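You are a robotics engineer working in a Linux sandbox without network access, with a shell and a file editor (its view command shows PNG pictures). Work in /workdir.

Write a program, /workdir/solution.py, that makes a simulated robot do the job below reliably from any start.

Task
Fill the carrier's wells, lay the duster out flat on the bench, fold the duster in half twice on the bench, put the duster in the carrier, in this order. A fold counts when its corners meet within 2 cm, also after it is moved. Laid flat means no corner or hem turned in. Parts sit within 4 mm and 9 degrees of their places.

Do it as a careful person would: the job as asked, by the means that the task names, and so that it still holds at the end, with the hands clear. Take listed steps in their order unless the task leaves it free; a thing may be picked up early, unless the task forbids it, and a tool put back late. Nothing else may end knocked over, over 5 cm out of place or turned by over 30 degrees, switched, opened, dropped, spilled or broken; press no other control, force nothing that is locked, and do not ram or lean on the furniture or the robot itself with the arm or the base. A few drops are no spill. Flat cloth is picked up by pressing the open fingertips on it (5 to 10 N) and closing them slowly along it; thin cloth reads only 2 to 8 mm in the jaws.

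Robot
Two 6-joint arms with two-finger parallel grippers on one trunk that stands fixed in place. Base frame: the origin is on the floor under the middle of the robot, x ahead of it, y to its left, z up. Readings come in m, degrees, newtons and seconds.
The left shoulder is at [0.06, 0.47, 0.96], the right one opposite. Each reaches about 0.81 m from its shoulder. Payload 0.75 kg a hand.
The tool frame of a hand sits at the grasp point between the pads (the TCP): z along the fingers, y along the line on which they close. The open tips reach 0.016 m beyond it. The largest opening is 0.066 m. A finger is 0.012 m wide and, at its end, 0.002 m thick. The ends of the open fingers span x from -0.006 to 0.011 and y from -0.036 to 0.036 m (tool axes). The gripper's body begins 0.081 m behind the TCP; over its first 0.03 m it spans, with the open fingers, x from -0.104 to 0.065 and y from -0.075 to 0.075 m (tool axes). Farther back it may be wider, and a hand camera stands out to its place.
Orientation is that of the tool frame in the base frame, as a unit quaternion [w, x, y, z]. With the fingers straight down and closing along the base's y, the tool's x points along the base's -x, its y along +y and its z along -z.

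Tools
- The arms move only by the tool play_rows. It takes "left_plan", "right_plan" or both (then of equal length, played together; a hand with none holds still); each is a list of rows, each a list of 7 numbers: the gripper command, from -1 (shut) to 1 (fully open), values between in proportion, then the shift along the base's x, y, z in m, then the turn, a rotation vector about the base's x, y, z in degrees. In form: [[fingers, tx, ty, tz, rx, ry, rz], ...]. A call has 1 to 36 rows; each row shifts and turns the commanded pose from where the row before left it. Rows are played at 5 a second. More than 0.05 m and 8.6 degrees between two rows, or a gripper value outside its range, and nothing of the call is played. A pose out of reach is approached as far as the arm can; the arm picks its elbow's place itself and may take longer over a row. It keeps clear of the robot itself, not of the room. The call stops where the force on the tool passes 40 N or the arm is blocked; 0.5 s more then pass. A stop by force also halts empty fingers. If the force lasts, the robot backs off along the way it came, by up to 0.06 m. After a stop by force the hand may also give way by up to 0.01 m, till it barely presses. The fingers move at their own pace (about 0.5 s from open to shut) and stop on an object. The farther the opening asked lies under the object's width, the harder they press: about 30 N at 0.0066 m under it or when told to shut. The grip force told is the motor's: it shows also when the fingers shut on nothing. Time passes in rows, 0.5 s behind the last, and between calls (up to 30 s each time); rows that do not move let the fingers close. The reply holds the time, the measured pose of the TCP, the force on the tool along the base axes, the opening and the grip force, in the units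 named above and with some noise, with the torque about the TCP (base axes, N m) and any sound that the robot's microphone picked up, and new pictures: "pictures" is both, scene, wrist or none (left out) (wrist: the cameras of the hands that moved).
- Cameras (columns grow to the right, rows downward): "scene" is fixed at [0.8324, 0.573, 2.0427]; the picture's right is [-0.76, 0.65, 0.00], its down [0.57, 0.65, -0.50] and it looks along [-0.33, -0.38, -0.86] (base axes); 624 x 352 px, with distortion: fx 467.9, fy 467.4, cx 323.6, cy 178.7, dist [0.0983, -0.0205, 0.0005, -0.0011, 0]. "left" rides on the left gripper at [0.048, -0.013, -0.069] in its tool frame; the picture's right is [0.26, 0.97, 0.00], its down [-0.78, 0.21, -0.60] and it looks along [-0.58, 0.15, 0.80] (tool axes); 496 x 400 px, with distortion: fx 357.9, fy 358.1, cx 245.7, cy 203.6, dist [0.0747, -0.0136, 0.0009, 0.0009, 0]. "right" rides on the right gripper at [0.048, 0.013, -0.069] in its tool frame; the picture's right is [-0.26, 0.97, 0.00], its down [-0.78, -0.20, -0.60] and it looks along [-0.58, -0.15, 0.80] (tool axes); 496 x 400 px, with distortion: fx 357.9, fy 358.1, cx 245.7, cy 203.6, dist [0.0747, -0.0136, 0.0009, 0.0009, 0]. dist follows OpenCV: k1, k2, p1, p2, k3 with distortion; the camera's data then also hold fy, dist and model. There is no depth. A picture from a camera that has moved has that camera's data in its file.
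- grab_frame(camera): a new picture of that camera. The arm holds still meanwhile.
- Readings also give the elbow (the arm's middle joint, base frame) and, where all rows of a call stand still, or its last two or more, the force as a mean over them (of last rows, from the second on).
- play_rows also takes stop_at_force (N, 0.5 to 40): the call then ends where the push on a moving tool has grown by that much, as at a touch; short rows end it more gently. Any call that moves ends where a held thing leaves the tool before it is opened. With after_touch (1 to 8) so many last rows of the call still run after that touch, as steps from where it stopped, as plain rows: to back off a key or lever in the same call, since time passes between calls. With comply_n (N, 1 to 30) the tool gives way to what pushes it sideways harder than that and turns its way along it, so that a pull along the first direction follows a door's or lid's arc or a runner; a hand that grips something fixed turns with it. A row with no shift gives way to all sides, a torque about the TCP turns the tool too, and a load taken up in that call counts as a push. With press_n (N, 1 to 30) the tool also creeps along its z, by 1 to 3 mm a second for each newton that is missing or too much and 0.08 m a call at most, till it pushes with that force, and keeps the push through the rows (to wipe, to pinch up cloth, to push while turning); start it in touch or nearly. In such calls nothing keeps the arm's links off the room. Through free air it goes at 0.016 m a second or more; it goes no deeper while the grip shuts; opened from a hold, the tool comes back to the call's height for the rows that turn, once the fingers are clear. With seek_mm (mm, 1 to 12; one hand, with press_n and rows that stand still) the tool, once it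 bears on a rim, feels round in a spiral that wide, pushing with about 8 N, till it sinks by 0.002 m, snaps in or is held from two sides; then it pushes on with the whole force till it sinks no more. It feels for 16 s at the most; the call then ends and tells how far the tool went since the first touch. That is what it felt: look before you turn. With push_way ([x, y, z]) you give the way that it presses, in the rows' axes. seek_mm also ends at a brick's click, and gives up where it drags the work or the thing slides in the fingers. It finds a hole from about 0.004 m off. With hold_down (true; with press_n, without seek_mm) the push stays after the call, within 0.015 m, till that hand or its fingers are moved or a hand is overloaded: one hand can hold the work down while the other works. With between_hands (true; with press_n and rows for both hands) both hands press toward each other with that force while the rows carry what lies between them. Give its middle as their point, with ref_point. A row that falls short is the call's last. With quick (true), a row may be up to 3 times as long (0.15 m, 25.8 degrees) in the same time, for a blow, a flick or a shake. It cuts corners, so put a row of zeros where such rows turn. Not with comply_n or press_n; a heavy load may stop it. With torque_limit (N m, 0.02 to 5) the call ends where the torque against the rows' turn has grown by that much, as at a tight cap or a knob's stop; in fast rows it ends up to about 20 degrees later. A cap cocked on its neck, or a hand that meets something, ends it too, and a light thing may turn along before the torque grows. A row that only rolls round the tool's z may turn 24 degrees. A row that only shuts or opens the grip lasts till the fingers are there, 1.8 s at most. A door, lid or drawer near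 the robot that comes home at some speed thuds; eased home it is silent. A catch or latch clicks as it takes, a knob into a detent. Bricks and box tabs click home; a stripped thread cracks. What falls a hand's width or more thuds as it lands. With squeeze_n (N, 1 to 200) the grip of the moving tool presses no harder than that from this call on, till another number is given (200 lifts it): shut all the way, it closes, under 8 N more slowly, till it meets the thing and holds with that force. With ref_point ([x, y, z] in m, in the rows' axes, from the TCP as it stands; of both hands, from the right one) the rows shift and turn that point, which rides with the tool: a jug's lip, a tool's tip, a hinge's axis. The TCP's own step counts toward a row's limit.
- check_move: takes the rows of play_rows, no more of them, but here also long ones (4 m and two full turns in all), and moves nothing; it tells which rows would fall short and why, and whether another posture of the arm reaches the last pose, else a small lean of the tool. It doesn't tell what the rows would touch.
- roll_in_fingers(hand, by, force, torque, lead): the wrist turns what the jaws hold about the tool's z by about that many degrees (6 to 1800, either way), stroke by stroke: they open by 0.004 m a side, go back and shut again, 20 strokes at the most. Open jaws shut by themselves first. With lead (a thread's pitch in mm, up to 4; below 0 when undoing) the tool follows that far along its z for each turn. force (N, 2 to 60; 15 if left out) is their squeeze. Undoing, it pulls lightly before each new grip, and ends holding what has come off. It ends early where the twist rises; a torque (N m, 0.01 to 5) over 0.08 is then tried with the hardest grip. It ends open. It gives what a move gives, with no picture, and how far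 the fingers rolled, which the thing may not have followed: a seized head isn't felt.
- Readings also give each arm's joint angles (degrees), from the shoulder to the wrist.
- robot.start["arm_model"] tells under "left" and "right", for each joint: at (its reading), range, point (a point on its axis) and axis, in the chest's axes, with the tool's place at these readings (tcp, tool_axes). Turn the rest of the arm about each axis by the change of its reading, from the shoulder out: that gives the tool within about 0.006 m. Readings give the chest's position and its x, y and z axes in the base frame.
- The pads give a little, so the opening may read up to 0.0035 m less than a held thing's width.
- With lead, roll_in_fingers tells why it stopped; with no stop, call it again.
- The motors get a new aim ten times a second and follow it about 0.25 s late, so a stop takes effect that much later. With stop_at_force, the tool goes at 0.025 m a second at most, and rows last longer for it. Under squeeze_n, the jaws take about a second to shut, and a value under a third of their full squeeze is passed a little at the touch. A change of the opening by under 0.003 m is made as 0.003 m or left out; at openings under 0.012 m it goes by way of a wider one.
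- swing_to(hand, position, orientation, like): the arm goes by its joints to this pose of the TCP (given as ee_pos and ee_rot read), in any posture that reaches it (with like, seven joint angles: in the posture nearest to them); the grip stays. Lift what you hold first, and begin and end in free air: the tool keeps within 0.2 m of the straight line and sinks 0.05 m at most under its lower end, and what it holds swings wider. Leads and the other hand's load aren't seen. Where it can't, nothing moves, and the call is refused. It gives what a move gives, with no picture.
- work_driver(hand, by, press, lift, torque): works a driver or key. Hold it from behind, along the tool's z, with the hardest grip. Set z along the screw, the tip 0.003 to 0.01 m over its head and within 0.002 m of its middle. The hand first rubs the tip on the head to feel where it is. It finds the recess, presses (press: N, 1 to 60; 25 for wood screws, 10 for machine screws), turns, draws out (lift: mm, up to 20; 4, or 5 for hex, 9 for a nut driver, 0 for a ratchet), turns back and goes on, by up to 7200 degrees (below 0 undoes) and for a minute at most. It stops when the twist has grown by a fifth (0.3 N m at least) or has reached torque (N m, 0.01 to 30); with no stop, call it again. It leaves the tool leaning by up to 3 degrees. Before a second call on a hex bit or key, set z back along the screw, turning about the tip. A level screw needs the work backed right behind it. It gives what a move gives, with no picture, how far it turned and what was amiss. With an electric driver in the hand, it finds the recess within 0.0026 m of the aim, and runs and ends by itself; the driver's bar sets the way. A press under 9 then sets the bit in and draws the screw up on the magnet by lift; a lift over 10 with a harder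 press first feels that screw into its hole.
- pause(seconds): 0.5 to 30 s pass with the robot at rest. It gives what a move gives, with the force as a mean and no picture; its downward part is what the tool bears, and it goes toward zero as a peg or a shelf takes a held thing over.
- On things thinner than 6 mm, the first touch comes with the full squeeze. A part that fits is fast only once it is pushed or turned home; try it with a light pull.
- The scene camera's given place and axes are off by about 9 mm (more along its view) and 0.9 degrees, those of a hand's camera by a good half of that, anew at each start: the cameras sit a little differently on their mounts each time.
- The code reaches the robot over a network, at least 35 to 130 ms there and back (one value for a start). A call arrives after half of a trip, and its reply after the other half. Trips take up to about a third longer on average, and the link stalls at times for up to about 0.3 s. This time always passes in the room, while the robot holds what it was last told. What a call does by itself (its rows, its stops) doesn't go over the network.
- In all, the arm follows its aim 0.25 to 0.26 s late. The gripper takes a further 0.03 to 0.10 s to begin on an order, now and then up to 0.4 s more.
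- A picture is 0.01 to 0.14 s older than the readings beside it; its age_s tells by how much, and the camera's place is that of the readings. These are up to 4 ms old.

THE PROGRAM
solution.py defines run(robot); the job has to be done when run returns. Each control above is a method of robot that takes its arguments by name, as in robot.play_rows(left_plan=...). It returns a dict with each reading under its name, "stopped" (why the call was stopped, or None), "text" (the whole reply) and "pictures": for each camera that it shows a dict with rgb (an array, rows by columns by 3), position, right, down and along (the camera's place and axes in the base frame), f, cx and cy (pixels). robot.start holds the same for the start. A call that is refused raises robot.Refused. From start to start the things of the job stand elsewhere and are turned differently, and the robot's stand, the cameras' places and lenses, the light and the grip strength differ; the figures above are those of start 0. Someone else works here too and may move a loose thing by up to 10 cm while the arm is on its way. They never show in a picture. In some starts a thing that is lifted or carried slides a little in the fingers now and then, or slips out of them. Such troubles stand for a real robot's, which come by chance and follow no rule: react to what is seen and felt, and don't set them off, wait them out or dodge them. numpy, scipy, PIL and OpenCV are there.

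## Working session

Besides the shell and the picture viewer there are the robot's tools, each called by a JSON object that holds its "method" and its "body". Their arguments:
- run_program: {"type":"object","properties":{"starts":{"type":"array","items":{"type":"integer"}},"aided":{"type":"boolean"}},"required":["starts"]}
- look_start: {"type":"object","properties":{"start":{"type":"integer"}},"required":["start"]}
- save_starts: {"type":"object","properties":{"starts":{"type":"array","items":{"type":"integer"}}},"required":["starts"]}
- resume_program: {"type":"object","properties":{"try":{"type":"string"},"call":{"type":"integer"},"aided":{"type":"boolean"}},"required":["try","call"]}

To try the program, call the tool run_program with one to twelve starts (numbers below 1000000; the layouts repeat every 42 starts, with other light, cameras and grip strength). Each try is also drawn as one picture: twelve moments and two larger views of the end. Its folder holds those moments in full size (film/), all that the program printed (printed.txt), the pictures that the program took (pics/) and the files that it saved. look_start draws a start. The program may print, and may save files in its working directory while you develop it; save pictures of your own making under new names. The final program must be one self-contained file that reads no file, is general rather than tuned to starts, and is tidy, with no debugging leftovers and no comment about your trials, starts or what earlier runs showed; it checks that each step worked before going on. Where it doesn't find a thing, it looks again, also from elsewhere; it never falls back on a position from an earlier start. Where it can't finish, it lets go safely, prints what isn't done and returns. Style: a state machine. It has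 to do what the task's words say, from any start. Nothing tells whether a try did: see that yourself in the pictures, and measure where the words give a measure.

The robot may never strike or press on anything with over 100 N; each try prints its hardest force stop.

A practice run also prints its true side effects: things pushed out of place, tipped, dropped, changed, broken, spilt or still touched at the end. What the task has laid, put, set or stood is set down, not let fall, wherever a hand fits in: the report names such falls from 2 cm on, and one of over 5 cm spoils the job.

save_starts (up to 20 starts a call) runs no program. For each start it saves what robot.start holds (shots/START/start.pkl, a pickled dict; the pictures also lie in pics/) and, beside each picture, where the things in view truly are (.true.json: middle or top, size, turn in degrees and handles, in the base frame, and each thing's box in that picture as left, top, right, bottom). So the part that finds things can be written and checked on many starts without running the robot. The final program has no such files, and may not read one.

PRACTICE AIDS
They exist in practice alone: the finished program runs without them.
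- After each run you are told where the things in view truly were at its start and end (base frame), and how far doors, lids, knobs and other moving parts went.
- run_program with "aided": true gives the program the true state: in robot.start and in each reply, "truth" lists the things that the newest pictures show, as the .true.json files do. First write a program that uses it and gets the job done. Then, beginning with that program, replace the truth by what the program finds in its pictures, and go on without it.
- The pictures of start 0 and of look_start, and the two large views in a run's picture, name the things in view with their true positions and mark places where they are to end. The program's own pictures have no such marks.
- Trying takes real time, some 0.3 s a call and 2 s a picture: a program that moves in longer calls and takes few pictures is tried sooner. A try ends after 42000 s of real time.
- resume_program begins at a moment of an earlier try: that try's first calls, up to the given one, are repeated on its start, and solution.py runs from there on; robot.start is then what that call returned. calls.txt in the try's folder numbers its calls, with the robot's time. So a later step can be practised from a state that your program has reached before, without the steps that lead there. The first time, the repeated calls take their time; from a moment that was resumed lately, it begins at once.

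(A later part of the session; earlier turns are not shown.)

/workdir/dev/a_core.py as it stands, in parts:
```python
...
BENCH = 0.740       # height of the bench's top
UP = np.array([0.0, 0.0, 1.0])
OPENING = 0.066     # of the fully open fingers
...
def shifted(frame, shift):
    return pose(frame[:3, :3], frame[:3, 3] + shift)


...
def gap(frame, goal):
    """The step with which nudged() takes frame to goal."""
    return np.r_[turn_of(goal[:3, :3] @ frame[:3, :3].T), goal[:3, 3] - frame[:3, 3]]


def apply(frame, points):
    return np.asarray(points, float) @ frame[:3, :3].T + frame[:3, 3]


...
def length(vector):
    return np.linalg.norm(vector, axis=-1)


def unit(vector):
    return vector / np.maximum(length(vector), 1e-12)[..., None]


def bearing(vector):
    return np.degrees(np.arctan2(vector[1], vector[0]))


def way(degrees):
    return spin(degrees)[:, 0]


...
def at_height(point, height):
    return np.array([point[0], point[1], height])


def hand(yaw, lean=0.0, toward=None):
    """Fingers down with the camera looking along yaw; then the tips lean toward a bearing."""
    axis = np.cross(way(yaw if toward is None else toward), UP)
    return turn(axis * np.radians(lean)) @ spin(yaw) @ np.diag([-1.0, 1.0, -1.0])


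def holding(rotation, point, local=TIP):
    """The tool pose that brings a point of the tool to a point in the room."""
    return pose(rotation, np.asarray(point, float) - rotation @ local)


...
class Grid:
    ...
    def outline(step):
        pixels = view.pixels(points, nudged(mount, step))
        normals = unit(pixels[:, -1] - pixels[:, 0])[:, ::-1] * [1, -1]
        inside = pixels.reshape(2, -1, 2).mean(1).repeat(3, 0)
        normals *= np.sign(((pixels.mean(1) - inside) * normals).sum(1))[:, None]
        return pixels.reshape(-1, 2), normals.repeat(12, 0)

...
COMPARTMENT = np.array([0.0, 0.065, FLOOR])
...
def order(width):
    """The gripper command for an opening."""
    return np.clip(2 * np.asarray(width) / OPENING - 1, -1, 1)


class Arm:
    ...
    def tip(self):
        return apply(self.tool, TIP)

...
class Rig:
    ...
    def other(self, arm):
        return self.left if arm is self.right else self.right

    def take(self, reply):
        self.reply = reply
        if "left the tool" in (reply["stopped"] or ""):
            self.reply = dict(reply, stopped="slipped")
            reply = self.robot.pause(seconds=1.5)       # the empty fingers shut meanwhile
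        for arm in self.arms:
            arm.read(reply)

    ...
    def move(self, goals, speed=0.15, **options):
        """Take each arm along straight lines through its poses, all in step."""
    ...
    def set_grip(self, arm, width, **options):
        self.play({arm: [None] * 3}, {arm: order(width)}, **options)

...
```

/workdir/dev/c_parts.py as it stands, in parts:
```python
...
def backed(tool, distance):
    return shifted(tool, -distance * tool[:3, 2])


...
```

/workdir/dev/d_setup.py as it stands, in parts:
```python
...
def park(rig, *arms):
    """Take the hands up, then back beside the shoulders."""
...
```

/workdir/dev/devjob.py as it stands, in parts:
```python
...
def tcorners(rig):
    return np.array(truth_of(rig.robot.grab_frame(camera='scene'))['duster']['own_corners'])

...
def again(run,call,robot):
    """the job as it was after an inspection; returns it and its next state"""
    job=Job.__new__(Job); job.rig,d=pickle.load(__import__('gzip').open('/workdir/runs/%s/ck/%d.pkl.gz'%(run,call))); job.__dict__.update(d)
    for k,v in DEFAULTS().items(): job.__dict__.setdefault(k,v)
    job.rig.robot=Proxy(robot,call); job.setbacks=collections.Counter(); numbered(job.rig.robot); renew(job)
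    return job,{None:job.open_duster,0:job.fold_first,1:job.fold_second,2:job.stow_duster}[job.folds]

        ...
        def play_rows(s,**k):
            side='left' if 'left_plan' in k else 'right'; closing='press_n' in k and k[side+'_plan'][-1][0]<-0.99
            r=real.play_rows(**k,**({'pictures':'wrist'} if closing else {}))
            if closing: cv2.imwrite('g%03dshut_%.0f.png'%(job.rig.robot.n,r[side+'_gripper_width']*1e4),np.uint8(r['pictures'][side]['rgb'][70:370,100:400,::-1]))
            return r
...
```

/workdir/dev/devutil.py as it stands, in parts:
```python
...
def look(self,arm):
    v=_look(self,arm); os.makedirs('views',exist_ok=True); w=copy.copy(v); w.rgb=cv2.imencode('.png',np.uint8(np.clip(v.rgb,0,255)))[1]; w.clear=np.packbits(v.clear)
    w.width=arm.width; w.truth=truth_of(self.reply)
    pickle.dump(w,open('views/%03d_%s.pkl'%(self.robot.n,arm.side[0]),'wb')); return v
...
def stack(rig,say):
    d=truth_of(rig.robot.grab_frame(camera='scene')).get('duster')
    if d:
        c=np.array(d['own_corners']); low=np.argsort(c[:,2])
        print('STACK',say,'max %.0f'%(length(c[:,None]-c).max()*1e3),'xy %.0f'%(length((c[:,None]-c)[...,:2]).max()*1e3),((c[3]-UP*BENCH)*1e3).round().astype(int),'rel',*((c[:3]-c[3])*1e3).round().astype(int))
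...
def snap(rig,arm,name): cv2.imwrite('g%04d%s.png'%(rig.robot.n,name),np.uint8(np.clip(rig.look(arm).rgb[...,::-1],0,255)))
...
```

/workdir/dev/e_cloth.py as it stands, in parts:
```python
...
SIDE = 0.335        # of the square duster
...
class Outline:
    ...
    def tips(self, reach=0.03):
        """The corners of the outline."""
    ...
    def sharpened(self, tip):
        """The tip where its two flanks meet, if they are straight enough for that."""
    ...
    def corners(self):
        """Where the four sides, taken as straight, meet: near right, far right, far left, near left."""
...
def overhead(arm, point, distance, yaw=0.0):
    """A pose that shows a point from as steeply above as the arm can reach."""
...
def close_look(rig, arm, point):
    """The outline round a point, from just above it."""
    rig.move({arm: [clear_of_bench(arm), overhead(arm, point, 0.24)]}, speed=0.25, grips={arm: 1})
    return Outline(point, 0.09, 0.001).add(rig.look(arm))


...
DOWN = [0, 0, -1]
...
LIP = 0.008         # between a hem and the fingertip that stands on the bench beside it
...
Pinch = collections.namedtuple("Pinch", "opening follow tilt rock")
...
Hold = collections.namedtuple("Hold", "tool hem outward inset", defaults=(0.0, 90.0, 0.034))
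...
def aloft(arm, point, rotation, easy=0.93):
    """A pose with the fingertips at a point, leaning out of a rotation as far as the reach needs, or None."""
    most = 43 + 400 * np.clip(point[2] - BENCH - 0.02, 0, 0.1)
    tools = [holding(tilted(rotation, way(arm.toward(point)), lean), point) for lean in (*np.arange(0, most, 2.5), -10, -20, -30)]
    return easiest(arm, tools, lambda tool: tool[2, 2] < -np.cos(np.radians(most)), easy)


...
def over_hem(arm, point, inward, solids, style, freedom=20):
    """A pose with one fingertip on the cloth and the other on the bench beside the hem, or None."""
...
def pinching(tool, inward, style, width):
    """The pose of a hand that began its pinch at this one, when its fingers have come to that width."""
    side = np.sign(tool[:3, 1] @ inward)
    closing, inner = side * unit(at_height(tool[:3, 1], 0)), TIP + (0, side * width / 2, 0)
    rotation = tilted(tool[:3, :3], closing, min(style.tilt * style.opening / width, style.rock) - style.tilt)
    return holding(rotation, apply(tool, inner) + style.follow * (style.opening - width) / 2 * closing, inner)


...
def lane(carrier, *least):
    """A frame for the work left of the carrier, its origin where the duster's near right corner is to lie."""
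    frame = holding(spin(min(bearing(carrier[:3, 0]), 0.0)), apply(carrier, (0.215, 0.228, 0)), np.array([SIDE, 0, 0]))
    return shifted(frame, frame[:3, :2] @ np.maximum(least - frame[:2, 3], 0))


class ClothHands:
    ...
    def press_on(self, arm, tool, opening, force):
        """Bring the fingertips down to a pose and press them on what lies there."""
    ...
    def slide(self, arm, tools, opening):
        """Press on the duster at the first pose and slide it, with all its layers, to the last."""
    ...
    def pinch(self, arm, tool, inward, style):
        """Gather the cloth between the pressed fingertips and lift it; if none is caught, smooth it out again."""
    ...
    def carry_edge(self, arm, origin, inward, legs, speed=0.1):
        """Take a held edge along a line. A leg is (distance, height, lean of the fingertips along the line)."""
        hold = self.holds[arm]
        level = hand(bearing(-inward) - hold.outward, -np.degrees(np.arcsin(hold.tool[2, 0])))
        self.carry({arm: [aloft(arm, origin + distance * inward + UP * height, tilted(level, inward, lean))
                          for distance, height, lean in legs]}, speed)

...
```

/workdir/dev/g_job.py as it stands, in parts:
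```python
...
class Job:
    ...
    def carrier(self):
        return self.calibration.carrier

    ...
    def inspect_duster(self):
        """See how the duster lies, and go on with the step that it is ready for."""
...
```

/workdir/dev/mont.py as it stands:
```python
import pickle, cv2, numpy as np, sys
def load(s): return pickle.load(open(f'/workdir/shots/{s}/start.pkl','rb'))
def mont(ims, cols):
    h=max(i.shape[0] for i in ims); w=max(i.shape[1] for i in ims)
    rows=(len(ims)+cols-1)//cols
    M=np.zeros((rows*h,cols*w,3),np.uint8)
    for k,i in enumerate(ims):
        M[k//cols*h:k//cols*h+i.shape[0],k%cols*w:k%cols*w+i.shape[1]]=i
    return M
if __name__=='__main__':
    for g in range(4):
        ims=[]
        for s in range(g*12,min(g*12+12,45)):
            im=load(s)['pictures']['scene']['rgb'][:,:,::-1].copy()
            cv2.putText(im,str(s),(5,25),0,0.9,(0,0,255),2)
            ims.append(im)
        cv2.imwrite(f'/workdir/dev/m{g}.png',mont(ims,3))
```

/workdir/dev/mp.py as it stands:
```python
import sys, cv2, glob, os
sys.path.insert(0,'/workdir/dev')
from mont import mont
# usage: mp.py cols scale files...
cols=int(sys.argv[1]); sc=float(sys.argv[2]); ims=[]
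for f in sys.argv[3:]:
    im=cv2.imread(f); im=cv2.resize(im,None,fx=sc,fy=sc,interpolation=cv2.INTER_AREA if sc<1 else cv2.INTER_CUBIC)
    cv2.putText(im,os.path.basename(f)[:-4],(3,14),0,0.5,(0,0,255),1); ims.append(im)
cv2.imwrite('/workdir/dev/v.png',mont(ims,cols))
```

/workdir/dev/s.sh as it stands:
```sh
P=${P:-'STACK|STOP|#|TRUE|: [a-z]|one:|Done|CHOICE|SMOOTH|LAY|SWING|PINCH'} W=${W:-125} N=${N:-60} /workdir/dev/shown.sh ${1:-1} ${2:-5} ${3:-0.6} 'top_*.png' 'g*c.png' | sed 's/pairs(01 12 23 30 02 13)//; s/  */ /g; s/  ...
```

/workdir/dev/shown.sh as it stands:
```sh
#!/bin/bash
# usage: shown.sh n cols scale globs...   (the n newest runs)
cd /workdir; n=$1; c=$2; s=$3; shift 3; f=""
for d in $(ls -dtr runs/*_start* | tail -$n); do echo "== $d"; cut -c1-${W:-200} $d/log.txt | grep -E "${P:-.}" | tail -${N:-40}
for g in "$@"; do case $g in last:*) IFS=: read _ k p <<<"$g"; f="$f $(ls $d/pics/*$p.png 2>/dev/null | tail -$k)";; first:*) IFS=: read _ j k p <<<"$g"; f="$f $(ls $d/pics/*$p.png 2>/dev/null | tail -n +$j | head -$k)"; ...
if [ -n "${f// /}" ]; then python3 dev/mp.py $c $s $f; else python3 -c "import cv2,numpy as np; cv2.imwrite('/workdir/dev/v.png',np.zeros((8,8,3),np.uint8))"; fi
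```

View /workdir/dev/v.png

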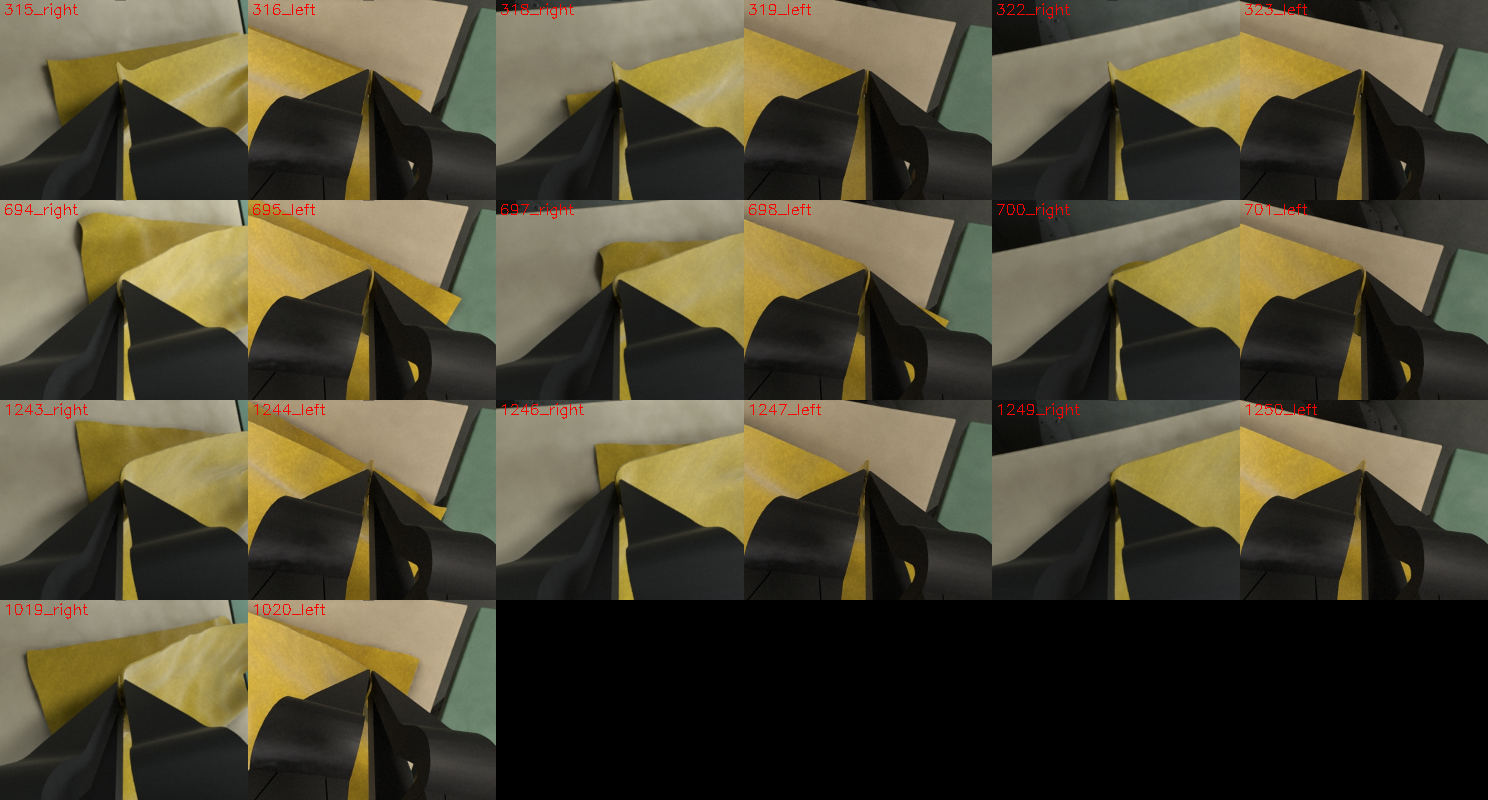

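```bash
cd /workdir/runs; for r in 14[2-6]_start21 12[89]_* 13[0-5]_*; do echo == $r; grep -v -E "carried|EDGE|SLID" $r/log.txt | sed 's/  */ /g; s/\. / /g; s/\.\]/]/g; s/STACK //; s/ tip .*w / w /' | cut -c1-120 | head -14; done | head -150; grep -l near_take */solution.py; grep -l 'pinned(' */solution.py
```

```text
== 142_start21
== 143_start21
== 144_start21
417 #417 ['right hand out of reach, approached as far as the arm can: row 4 (row 4: joint 2 at its end (1 is at the shou
420 #420 ['right hand out of reach, approached as far as the arm can: row 3 (row 3: joint 2 at its end (1 is at the shou
420 PROBE 0 lean 20 yaw 10 4 N: z 6.8 tilt 0.7 8 N: z 6.7 tilt 0.7 16 N: z 6.2 tilt 1.5 [0.26, 0.17, 0.03]
429 PROBE 3 lean 20 yaw 10 4 N: z 6.3 tilt 2.8 8 N: z 6.2 tilt 2.7 16 N: z 6.1 tilt 2.7 [-0.65, 0.15, -0.22]
438 PROBE 5 lean 20 yaw 10 4 N: z 7.9 tilt 4.9 8 N: z 7.8 tilt 4.9 16 N: z 7.8 tilt 5.0 [-0.93, 0.28, -0.3]
447 PROBE 8 lean 20 yaw 10 4 N: z 9.7 tilt 8.4 8 N: z 9.6 tilt 8.4 16 N: z 9.5 tilt 8.5 [-0.9, 0.2, -0.28]
450 end max 8 xy 8 [320 234 1] rel [2 2 1] [2 8 2] [-2 1 4]
== 145_start21
426 TRIAL A tilt 2.2 w 9.0 push -18 [1 0 0] drag -59 [ 1 0 -30]
438 back max 37 xy 37 [316 226 1] rel [1 3 1] [-1 9 4] [-13 -26 4]
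454 TRIAL A tilt 2.1 w 3.5 push 10 [ 0 0 -10] drag -62 [ -1 -2 -11]
466 back max 47 xy 47 [314 221 1] rel [1 2 1] [-1 7 3] [ -9 -39 5]
475 STOP row 6 (right hand): the held thing left the tool; the commanded pose is now the
483 TRIAL B tilt 2.3 w 3.5 push 10 [1 0 5] drag -60 [0 0 5]
495 back max 41 xy 41 [319 218 1] rel [1 3 1] [-1 8 4] [-11 -32 5]
== 146_start21
419 STOP row 6 (right hand): the held thing left the tool; the commanded pose is now the
421 STOP row 1 (right hand): the held thing left the tool; the commanded pose is now the
428 TRIAL B tilt 2.2 w 2.9 push 18 [ 1 0 -16] drag -54 [ 0 -1 -22]
440 back max 27 xy 27 [315 226 1] rel [2 2 1] [1 9 3] [ 0 -18 5]
== 128_start13
442 PINCH r t=734 w 1.9 
450 PINCH l t=746 w 1.1 
456 CORNER right 0.000500000000000056 None
457 CORNER left 0.006500000000000061 0.012500000000000067
459 CORNER right 0.000500000000000056 -0.005499999999999963
460 CORNER left 0.006500000000000061 0.012500000000000067
472 SHAPE area 0.0554 sides [168 336 164 328] corners [-5 -4 -3 1] strays [-3 -3 -0 -2] [4 3 3 3] at [0.2911 0.0264]
472 TRUE open 0.51 top 0.752 pairs(01 12 23 30 02 13) [323 14 327 5 325 325] z [ 6 12 1 1]
472 STATE folds 1 t=784
480 PINCH l t=797 w 4.6 
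482 BEHIND 68 0
485 HEM left 8 [0.0377 0.0037]
487 low max 65 xy 50 [294 354 1] rel [-1 -3 5] [ 37 -16 27] [ 11 -49 42]
496 SHAPE area 0.0282 sides [169 168 168 165] corners [-4 -3 -2 -3] strays [-2 -2 -2 -2] [2 4 2 2] at [0.293 0.1864]
== 129_start13
526 PINCH r t=870 w 7.8 
528 BEHIND 46 19
530 taken max 25 xy 25 [264 195 1] rel [-1 -5 1] [17 0 3] [ 1 -19 8]
532 230 50 max 43 xy 42 [286 2 1] rel [ 1 -4 3] [ 15 -14 3] [ 16 -39 8]
534 170 55 max 44 xy 43 [288 -48 1] rel [ 1 -4 2] [ 15 -15 3] [ 14 -41 9]
536 140 55 max 43 xy 42 [272 -77 1] rel [ 1 -4 3] [ 14 -15 3] [ 11 -41 8]
538 110 55 max 48 xy 48 [ 265 -107 1] rel [ 1 -4 3] [ 16 -15 3] [ 16 -45 8]
540 85 48 max 45 xy 42 [ 269 -118 1] rel [ 1 -4 2] [ 17 -15 4] [ 13 -40 17]
542 60 40 max 48 xy 37 [ 275 -131 1] rel [ 1 -4 2] [ 17 -16 7] [ 9 -36 30]
544 35 35 max 50 xy 37 [ 282 -161 3] rel [-1 6 12] [14 -4 26] [ 6 -30 39]
546 10 30 max 35 xy 26 [ 284 -198 39] rel [ 0 -2 1] [ 11 -3 -15] [ 2 -26 -23]
548 -10 25 max 45 xy 44 [ 284 -193 20] rel [ 0 -5 5] [ 12 -16 -7] [ 3 -44 -10]
550 -30 16 max 46 xy 46 [ 285 -208 16] rel [ 0 -4 3] [ 12 -17 -5] [ 4 -46 -5]
553 off max 45 xy 45 [ 285 -208 16] rel [ 0 -4 3] [ 12 -17 -5] [ 3 -45 -5]
== 130_start13
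526 PINCH r t=870 w 7.7 
528 BEHIND 49 0
530 taken max 23 xy 23 [267 196 1] rel [-2 -4 1] [16 0 3] [ 1 -17 9]
532 300 165 max 134 xy 131 [354 -68 29] rel [-24 129 -26] [ -6 112 -26] [-53 52 60]
534 160 165 max 167 xy 167 [ 331 -151 30] rel [ 53 158 -7] [ 57 143 -22] [-1 60 63]
536 140 140 max 190 xy 190 [ 337 -180 33] rel [ 47 184 -11] [ 51 168 -26] [-8 69 29]
538 100 135 max 185 xy 184 [ 339 -179 33] rel [ 48 178 -13] [ 52 159 -27] [-8 42 30]
540 75 125 max 177 xy 177 [ 339 -179 32] rel [ 56 168 -12] [ 63 150 -27] [-12 11 23]
542 55 105 max 181 xy 179 [ 339 -179 32] rel [ 57 168 -12] [ 64 148 -27] [-19 6 15]
544 30 80 max 233 xy 233 [ 339 -180 33] rel [ 60 165 -12] [ 73 138 -25] [-43 -44 -14]
546 5 55 max 236 xy 235 [ 334 -178 34] rel [ 77 147 -11] [ 87 117 -20] [-37 -59 -29]
548 -15 35 max 242 xy 242 [ 333 -184 5] rel [ 87 133 16] [ 94 101 17] [-42 -72 5]
550 -30 16 max 230 xy 230 [ 347 -193 5] rel [ 77 122 16] [85 90 22] [-54 -67 5]
553 off max 239 xy 238 [ 347 -193 5] rel [ 78 122 15] [85 90 20] [-59 -73 2]
== 131_start13
526 PINCH r t=870 w 6.6 
528 BEHIND 50 10
530 taken max 26 xy 25 [265 196 1] rel [-1 -5 1] [ 9 -5 3] [ -3 -25 7]
532 230 60 max 45 xy 42 [302 2 1] rel [ 0 -5 2] [ 6 -21 4] [ 4 -42 15]
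534 170 75 max 47 xy 43 [299 -68 1] rel [ 1 -5 2] [ 8 -21 5] [ 7 -42 20]
536 140 80 max 52 xy 47 [282 -99 1] rel [ 0 -6 2] [ 7 -24 7] [ 5 -47 21]
538 110 85 max 56 xy 50 [ 281 -124 1] rel [ 1 -10 1] [ 8 -29 8] [ 7 -50 25]
540 85 90 max 62 xy 49 [ 285 -137 1] rel [ 2 -11 6] [ 7 -28 21] [ 4 -49 38]
542 60 90 max 66 xy 49 [ 287 -147 3] rel [ 1 -10 12] [ 4 -27 29] [ -1 -49 44]
544 35 85 max 63 xy 63 [ 284 -181 36] rel [ 2 -16 -2] [ 7 -37 -7] [ 6 -63 -1]
546 10 70 max 62 xy 61 [ 285 -208 5] rel [ 0 -16 2] [ 4 -38 3] [ 3 -61 11]
548 -15 45 max 60 xy 59 [ 285 -208 5] rel [ 1 -16 3] [ 3 -38 2] [ 2 -59 8]
550 -35 16 max 58 xy 57 [ 286 -220 5] rel [ 0 -17 5] [ 2 -39 2] [ 1 -57 9]
553 off max 58 xy 57 [ 285 -220 5] rel [ 1 -16 5] [ 3 -38 2] [ 2 -57 9]
== 132_start13
533 ROCK 0.005 12 25 0.06 1.0 0 w 4.0 shut [17 17 18 12] all [-29 -28 -28 -33]
548 ROCK 0.005 12 25 0.06 1.0 0 w 3.8 shut [12 12 13 12] all [-29 -29 -32 -32]
563 ROCK 0.005 12 0 0.06 1.0 0 w 3.7 shut [13 13 13 -5] all [-40 -40 -40 -57]
578 ROCK 0.005 12 0 0.06 1.0 0 w 4.3 shut [ 1 1 0 -3] all [-36 -36 -37 -45]
== 133_start13
533 ROCK 0.007 16 25 0.06 1.0 0 w 3.5 shut [36 37 35 29] all [ -7 -7 -11 -15]
548 ROCK 0.007 16 25 0.06 1.0 0 w 7.8 shut [24 23 23 22] all [-11 -13 -13 -14]
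563 ROCK 0.007 16 0 0.06 1.0 0 w 7.0 shut [16 17 16 16] all [-23 -22 -23 -23]
578 ROCK 0.007 16 0 0.06 1.0 0 w 7.2 shut [13 12 13 12] all [-20 -21 -23 -23]
== 134_start13
533 ROCK 0.0042 4 25 0.06 1.0 0 w 7.4 shut [2 4 4 3] all [-17 -16 -33 -40]
548 ROCK 0.0042 4 25 0.06 1.0 0 w 3.4 shut [-2 0 0 -1] all [-32 -31 -31 -31]
563 ROCK 0.0042 4 0 0.06 1.0 0 w 3.8 shut [4 5 5 4] all [-44 -42 -44 -49]
578 ROCK 0.0042 4 0 0.06 1.0 0 w 3.5 shut [ 5 7 7 14] all [-36 -32 -33 -32]
== 135_start13
193 SHAPE area 0.0257 sides [148 201 206 129] corners [ -3 -28 -10 -35] strays [-23 -19 -29 -29] [ 8 7 12 18] at [0.4996
193 TRUE open 0.24 top 0.809 pairs(01 12 23 30 02 13) [ 89 210 160 118 156 206] z [ 1 21 1 2]
123_start13/solution.py
124_start13/solution.py
107_start13/solution.py
108_start13/solution.py
```

```bash
cd /workdir/runs/147_start34/pics; python3 ../../../dev/mp.py 3 1 1060_*.png 1069_*.png 1074_*.png; cd ../..; grep -h STACK 12[34]_start13/log.txt | sed 's/  */ /g; s/STACK //' | cut -c1-100 | head -30; tail -5 123_start13/solution.py 124_start13/solution.py | cut -c1-250
```

```text
506 start max 19 xy 11 [282 277 1] rel [3 0 1] [2 1 9] [ 1 -10 16]
515 pinched max 16 xy 11 [319 260 34] rel [-1 3 7] [-4 7 14] [-5 -4 12]
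518 hang max 17 xy 12 [459 250 183] rel [-1 3 7] [-4 8 14] [-6 -4 12]
521 low max 16 xy 12 [342 261 16] rel [-2 3 7] [-6 8 13] [-7 -4 11]
524 off max 20 xy 20 [309 271 1] rel [-2 -1 1] [-3 4 4] [ -8 -15 5]
528 start max 20 xy 20 [309 271 1] rel [-2 -1 1] [-3 4 4] [ -8 -15 5]
537 pinched max 20 xy 13 [340 265 33] rel [-5 6 6] [-11 6 14] [-2 -4 19]
540 hang max 20 xy 13 [481 282 183] rel [-5 6 6] [-9 7 14] [-2 -4 19]
543 low max 20 xy 14 [364 268 15] rel [-7 6 5] [-13 6 12] [-5 -3 19]
546 off max 27 xy 27 [334 264 1] rel [-3 5 1] [-3 9 1] [-13 -16 0]
495 start max 19 xy 15 [280 269 1] rel [5 2 1] [14 4 12] [ 3 -6 14]
504 pinched max 23 xy 17 [318 250 33] rel [-6 -1 14] [11 1 20] [ 1 0 18]
507 hang max 23 xy 18 [457 243 182] rel [-6 -1 14] [12 1 20] [ 1 0 18]
510 low max 22 xy 17 [339 253 17] rel [-9 -1 12] [ 8 1 21] [-3 0 17]
513 off max 25 xy 24 [309 267 3] rel [-4 0 6] [ 4 3 12] [-14 -13 5]
519 start max 25 xy 24 [309 267 3] rel [-4 0 6] [ 4 3 12] [-14 -13 5]
528 pinched max 62 xy 31 [302 258 1] rel [20 5 42] [30 8 54] [27 -2 45]
531 hang max 247 xy 144 [350 203 1] rel [113 69 190] [124 73 201] [121 64 192]
534 low max 46 xy 29 [337 247 1] rel [ 8 21 19] [17 24 35] [16 16 27]
537 off max 25 xy 25 [335 246 1] rel [ 3 23 0] [ 3 25 1] [-13 10 0]tail: option used in invalid context -- 5
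```

View /workdir/dev/v.png

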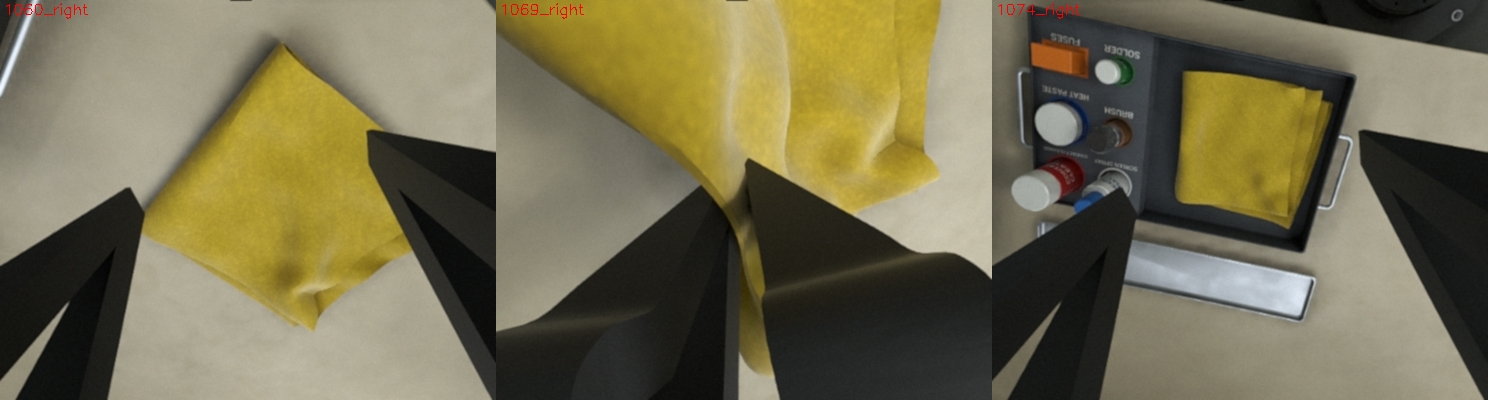

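```bash
cd /workdir; cp solution.py dev/old/solution_147.py; cat > dev/x_corner.py <<'E'
from devjob import *
def turn_packet(job):
    h=job.hands; rig=job.rig; L=rig.left; q=job.outline.corners(); X=unit(q[1]-q[0]); m=q.mean(0); park(rig,rig.right)
    goal=apply(lane(job.carrier,0.3,0.03),(SIDE/4,SIDE/4,0)); a=np.linspace(bearing(X),90+bearing(job.carrier[:3,0]),5)
    h.slide(L,[aloft(L,c-0.04*way(b),hand(b-90)) for c,b in zip(np.linspace(m,goal,5),a)],OPENING); job.expected=goal; stack(rig,'turned')
def corner_trial(job,name,style,lip=0.008,into=True,force=7,pics=True,R=None):
    h=job.hands; rig=job.rig; R=R or rig.right; park(rig,rig.other(R)); p=tcorners(rig).mean(0)
    o=close_look(rig,R,at_height(p,BENCH)+0.02*way(45)); tip=o.sharpened(min(o.tips(),key=lambda t:length(t.point-p))); p,D=tip.point,tip.inward
    T=over_hem(R,p,D,h.solids,style); ok=h.pinch(R,T,D,style); h.holds[R]=Hold(T,outward=bearing(-D)-bearing(T[:3,1])+90)
    h.carry_edge(R,p,D,[(0.05,0.06,0)],speed=0.08); stack(rig,name+' lifted w %.1f'%(R.width*1e3))
    if pics: snap(rig,R,'c')
    h.carry_edge(R,p,D,[(0.1,0.15,0),(0.15,0.28,0)],speed=0.12); stack(rig,'hang')
    if into: D=way(bearing(job.carrier[:3,0])+45); p=apply(job.carrier,COMPARTMENT)-0.118*D
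    else: D=way(45); p=apply(lane(job.carrier,0.3,0.03),(0,0,0))
    b=style.opening-lip-0.008
    h.carry_edge(R,p,D,[(0.25,0.28,0)],speed=0.12); rig.take(rig.robot.pause(seconds=1.0))
    h.carry_edge(R,p,D,[(0.245,0.23,0),(0.2,0.17,0),(0.13,0.1,10),(b+0.03,0.04,20),(b+0.005,0.016,25)],speed=0.08); stack(rig,'low')
    rig.set_grip(R,0.024); stack(rig,'open')
    h.carry_edge(R,p,D,[(b,0.014,0),(0.005,0.014,-8)],speed=0.06); h.carry_edge(R,p,D,[(0.005,0.12,0)]); h.holds.clear(); stack(rig,'off')
    rig.move({R:overhead(R,p+0.118*D,0.3)}); snap(rig,R,'c')
E
cat > solution.py <<'E'
import sys; sys.path.insert(0,'/workdir/dev')
from x_corner import *
@guarded
def run(robot):
    job,st=again('141_start21',410,robot)
    turn_packet(job); builtins.closeups=lambda *a:None; job.inspect_duster()
    corner_trial(job,'A',Pinch(0.05,1.0,5,5))
E
```

```text
(no output)
```

{"method": "resume_program", "body": {"try": "141_start21", "call": 409, "aided": true}}

```text
start 21: the program ran to its end; ended at 809 s after 35 calls; force stops 0; side effects: none; picture: runs/148_start21/film.png
truly, at the start (base frame, m): screen spray middle [0.56, -0.301, 0.796], turned -95.0 degrees; contact cleaner middle [0.571, -0.172, 0.791], turned -95.0 degrees; dusting brush middle [0.582, -0.047, 0.784], turned -95.0 degrees; heat paste middle [0.554, -0.366, 0.767], turned -95.0 degrees; solder dispenser middle [0.565, -0.237, 0.775], turned -95.0 degrees; fuse pack middle [0.576, -0.107, 0.77], turned -95.0 degrees; duster middle [0.501, 0.265, 0.761], its own corners [[0.476, 0.273, 0.741], [0.418, 0.207, 0.761], [0.625, 0.231, 0.741], [0.544, 0.368, 0.742]], 24% lying open; carrier top [0.38, -0.115, 0.744], turned -93.0 degrees; folded blue t-shirt middle [0.426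, -0.588, 0.769], turned -92.0 degrees; folded blue t-shirt middle [0.432, -0.595, 0.749], turned -95.0 degrees
truly, at the end (base frame, m): screen spray middle [0.436, -0.264, 0.796], turned -59.0 degrees; contact cleaner middle [0.433, -0.327, 0.791], turned -110.0 degrees; dusting brush middle [0.369, -0.26, 0.784], turned -148.0 degrees; heat paste middle [0.365, -0.323, 0.767], turned -100.0 degrees; solder dispenser middle [0.298, -0.257, 0.775], turned -78.0 degrees; fuse pack middle [0.294, -0.318, 0.77], turned -94.0 degrees; duster middle [0.415, -0.079, 0.76], its own corners [[0.403, 0.024, 0.778], [0.302, -0.186, 0.745], [0.294, -0.201, 0.761], [0.4, 0.01, 0.772]], 35% lying open; bench top [0.568, -0.111, 0.74], turned -93.0 degrees; carrier top [0.373, -0.116, 0.744], turned -94.0 degrees; house-call carrier middle [0.369, -0.18, 0.757], turned -94.0 degrees; blue plug middle [0.347, 0.689, 0.746], turned -93.0 degrees; long steel tray middle [0.568, -0.207, 0.746], turned -95.0 degrees; white plug middle [0.347, 0.744, 0.746], turned -93.0 degrees; blue lead middle [0.477, 0.68, 0.743]; white lead middle [0.481, 0.734, 0.743]; yellow plug middle [0.359, 0.798, 0.746], turned -93.0 degrees
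```

```bash
cd /workdir; P='STACK|STOP|#|STATE|SLID' dev/s.sh 1 4 0.8
```

```text
== runs/148_start21
415 SLID l t=764 tip [0.385 0.082 0.746] lean 2 w 65.9 miss [ 1. 4. -6.] 
417 STACK turned max 9 xy 9 [304 64 1] rel [-1 1 1] [-8 2 2] [-1 -3 4]
419 STATE folds None t=768
431 STACK A lifted w 3.5 max 89 xy 50 [303 70 1] rel [ 4 2 16] [42 22 58] [50 1 74]
434 STACK hang max 291 xy 93 [401 61 1] rel [-4 2 13] [ 32 87 276] [ 36 60 280]
438 STACK low max 231 xy 231 [400 10 31] rel [ 3 14 7] [ -99 -179 -3] [ -90 -197 15]
440 STACK open max 240 xy 240 [400 10 32] rel [ 3 14 6] [ -98 -196 -27] [ -95 -205 2]
443 STACK off max 251 xy 250 [400 10 32] rel [ 3 14 6] [ -98 -196 -27] [-106 -211 -11]
```

View /workdir/dev/v.png

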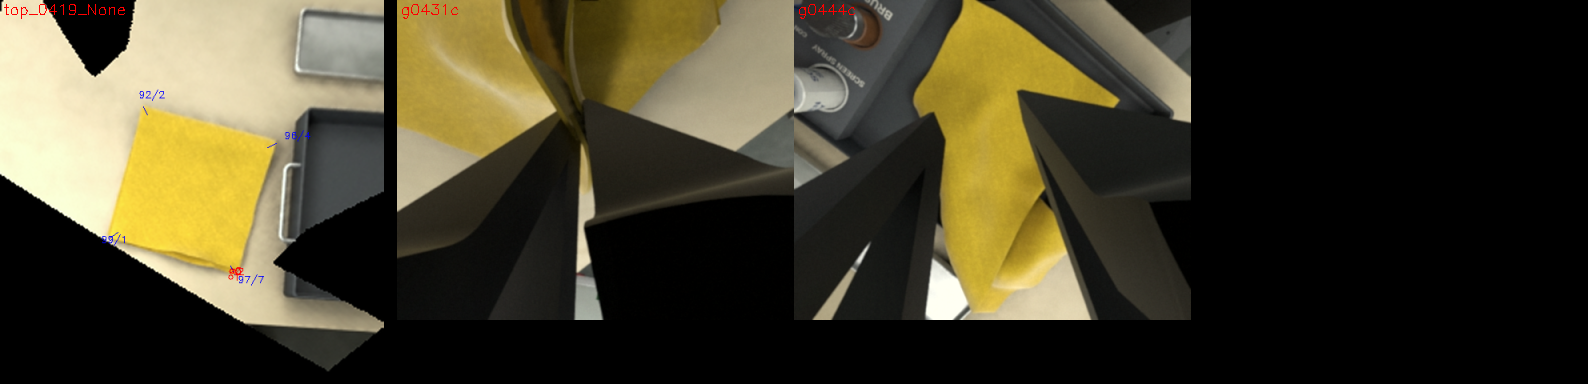

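```bash
cd /workdir; cat >> dev/x_corner.py <<'E'
def crop(rig,arm): cv2.imwrite('g%04dc.png'%rig.robot.n,np.uint8(np.clip(rig.look(arm).rgb[30:290,80:420,::-1],0,255)))
def watch(job,name,style,pin=None,lip=0.008,force=7,R=None,aside=0):
    h=job.hands; rig=job.rig; R=R or rig.right; L=rig.other(R); park(rig,L); p=tcorners(rig).mean(0)
    o=close_look(rig,R,at_height(p,BENCH)+0.02*way(45)); tip=o.sharpened(min(o.tips(),key=lambda t:length(t.point-p))); p,D=tip.point,tip.inward
    def say(s): c=tcorners(rig)[[3,0,1,2]]-p; print('STACK',name,s,'w %.1f'%(R.width*1e3),'D',(c@D*1e3).round().astype(int),'S',(c@np.cross(UP,D)*1e3).round().astype(int),'Z',(c[:,2]*1e3).round().astype(int),'tip %.0f %.0f'%((R.tip-p)@D*1e3,(R.tip[2]-BENCH)*1e3))
    T=over_hem(R,p+(LIP-lip)*D,D,h.solids,style,0)
    h.press_on(R,T,style.opening,force)
    if pin: h.press_on(L,holding(hand(bearing(-D)+45,42,bearing(-D)+20),p+pin*D),0,5)
    say('down'); crop(rig,R)
    widths=np.r_[np.arange(style.opening,0.006,-0.005),0,0]; P=[pinching(T,D,style,max(w,0.004)) for w in widths]
    rows=[[float(v) for v in (order(w),*gap(a,b)[3:],*np.degrees(gap(a,b)[:3]))] for w,a,b in zip(widths[1:],P,P[1:])]; k=len(rows)-5
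    rig.take(rig.robot.play_rows(**{R.side+'_plan':rows[:k]},press_n=force,push_way=DOWN)); R.grip=rows[k-1][0]; crop(rig,R); say('half')
    rig.take(rig.robot.play_rows(**{R.side+'_plan':rows[k:]},press_n=force,push_way=DOWN)); R.grip=-1.0; crop(rig,R); say('shut')
    if pin: rig.move({L:[shifted(L.tool,UP*0.02),backed(shifted(L.tool,UP*0.02),0.1)]},speed=0.1)
    rig.move({R:shifted(R.tool,UP*0.025)},speed=0.08); h.holds[R]=Hold(T,outward=bearing(-D)-bearing(T[:3,1])+90); b=(R.tip-p)@D
    h.carry_edge(R,p,D,[(b+0.005,0.055,0)],speed=0.08); say('up'); crop(rig,R)
    h.carry_edge(R,p,D,[(b-0.005,0.016,20)],speed=0.08); rig.set_grip(R,0.024)
    h.carry_edge(R,p,D,[(b-0.005,0.016,0),(-0.012,0.013,-8)],speed=0.06); h.carry_edge(R,p,D,[(-0.012,0.1,0)]); h.holds.clear(); say('off')
E
cat > solution.py <<'E'
import sys; sys.path.insert(0,'/workdir/dev')
from x_corner import *
@guarded
def run(robot):
    job,st=again('148_start21',419,robot); job.hands.solids=[]
    watch(job,'A',Pinch(0.05,1.0,8,8))
    watch(job,'B',Pinch(0.05,1.0,10,10),pin=0.105)
    watch(job,'C',Pinch(0.04,1.0,7,15))
E
ls runs/148_start21/ck; grep -n "def clearance" -A10 dev/c_parts.py; grep -n "def carrier_solids" -A12 dev/c_parts.py
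```

```text
419.pkl.gz
37:def clearance(points, solids):
38-    least = points[:, 2].min() - BENCH
39-    for frame, half, radius in solids:
40-        beyond = abs(apply(inverse(frame), points) - UP * half[2]) - half
41-        sideways = length(np.maximum(beyond[:, :2], 0)) + np.minimum(beyond[:, :2].max(1), 0) - radius
42-        least = min(least, np.maximum(sideways, beyond[:, 2]).min())
43-    return least
44-
45-
46-def backed(tool, distance):
47-    return shifted(tool, -distance * tool[:3, 2])
28:def carrier_solids(carrier):
29-    """The deck and the walls with their handles."""
30-    boxes = [((0, -0.112), (0.112, 0.068, DECK / 2))]
31-    for side in (1, -1):
32-        boxes += [((side * 0.11, 0), (0.003, 0.18, 0.016)), ((0, side * 0.178), (0.112, 0.003, 0.016)),
33-                  ((0, side * 0.188), (0.055, 0.013, 0.017))]
34-    return [(carrier @ pose(position=(x, y, 0)), np.array(half), 0.0) for (x, y), half in boxes]
35-
36-
37-def clearance(points, solids):
38-    least = points[:, 2].min() - BENCH
39-    for frame, half, radius in solids:
40-        beyond = abs(apply(inverse(frame), points) - UP * half[2]) - half
```

{"method": "resume_program", "body": {"try": "148_start21", "call": 418, "aided": true}}

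```text
start 21: the program ran to its end; ended at 859 s after 79 calls; force stops 0; side effects: none; picture: runs/149_start21/film.png
truly, at the start (base frame, m): screen spray middle [0.56, -0.301, 0.796], turned -95.0 degrees; contact cleaner middle [0.571, -0.172, 0.791], turned -95.0 degrees; dusting brush middle [0.582, -0.047, 0.784], turned -95.0 degrees; heat paste middle [0.554, -0.366, 0.767], turned -95.0 degrees; solder dispenser middle [0.565, -0.237, 0.775], turned -95.0 degrees; fuse pack middle [0.576, -0.107, 0.77], turned -95.0 degrees; duster middle [0.501, 0.265, 0.761], its own corners [[0.476, 0.273, 0.741], [0.418, 0.207, 0.761], [0.625, 0.231, 0.741], [0.544, 0.368, 0.742]], 24% lying open; carrier top [0.38, -0.115, 0.744], turned -93.0 degrees; folded blue t-shirt middle [0.426, -0.588, 0.769], turned -92.0 degrees; folded blue t-shirt middle [0.432, -0.595, 0.749], turned -95.0 degrees
truly, at the end (base frame, m): screen spray middle [0.436, -0.264, 0.796], turned -59.0 degrees; contact cleaner middle [0.433, -0.327, 0.791], turned -110.0 degrees; dusting brush middle [0.369, -0.26, 0.784], turned -148.0 degrees; heat paste middle [0.365, -0.323, 0.767], turned -100.0 degrees; solder dispenser middle [0.298, -0.257, 0.775], turned -78.0 degrees; fuse pack middle [0.294, -0.318, 0.77], turned -94.0 degrees; duster middle [0.391, 0.118, 0.744], its own corners [[0.295, 0.074, 0.746], [0.305, 0.081, 0.745], [0.291, 0.07, 0.753], [0.298, 0.076, 0.744]], 27% lying open; bench top [0.568, -0.111, 0.74], turned -93.0 degrees; carrier top [0.373, -0.116, 0.744], turned -94.0 degrees; blue plug middle [0.347, 0.689, 0.746], turned -93.0 degrees; house-call carrier middle [0.369, -0.18, 0.757], turned -94.0 degrees; white plug middle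 [0.347, 0.744, 0.746], turned -93.0 degrees; blue lead middle [0.477, 0.68, 0.743]; white lead middle [0.481, 0.734, 0.743]; yellow plug middle [0.359, 0.798, 0.746], turned -93.0 degrees; long steel tray middle [0.568, -0.207, 0.746], turned -95.0 degrees
```

```bash
cd /workdir; P='STACK|STOP|#|STATE|SLID' dev/s.sh 1 4 1
```

```text
== runs/149_start21
428 STACK A down w 50.9 D [ 1 1 -5 -1] S [ 4 6 10 2] Z [1 2 3 6] tip 18 6
432 STACK A half w 23.0 D [14 13 14 13] S [ 7 9 14 6] Z [1 2 3 9] tip 28 5
435 STACK A shut w 9.6 D [32 33 32 31] S [10 11 16 7] Z [ 1 3 4 12] tip 40 6
438 STACK A up w 9.3 D [22 16 43 41] S [11 10 7 -3] Z [10 17 49 58] tip 48 53
444 STACK A off w 24.3 D [13 9 22 4] S [13 11 13 9] Z [ 3 5 5 10] tip -11 99
456 STACK B down w 51.2 D [ 7 3 16 -2] S [7 7 8 3] Z [3 4 5 9] tip 21 7
460 STACK B half w 24.6 D [17 17 25 16] S [ 9 9 10 6] Z [ 4 6 4 11] tip 32 5
463 STACK B shut w 4.5 D [40 40 43 40] S [10 10 12 17] Z [ 8 9 6 22] tip 47 6
467 STACK B up w 4.2 D [47 47 48 46] S [4 3 6 7] Z [53 54 52 67] tip 52 52
473 STACK B off w 24.3 D [ 1 2 17 -3] S [ 7 9 10 8] Z [ 2 5 5 12] tip -7 103
482 STACK C down w 40.6 D [ 2 2 16 -1] S [3 6 7 5] Z [ 1 2 3 12] tip 16 6
486 STACK C half w 25.3 D [ 9 9 17 6] S [ 6 8 10 9] Z [ 1 2 3 16] tip 24 6
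489 STACK C shut w 3.5 D [25 29 28 24] S [ 8 11 12 17] Z [ 2 3 6 22] tip 33 7
492 STACK C up w 3.2 D [ 6 4 33 31] S [ 7 6 8 11] Z [13 21 54 71] tip 37 54
498 STACK C off w 24.3 D [ -5 -9 3 -14] S [ 9 9 11 7] Z [ 4 6 5 13] tip -9 101
```

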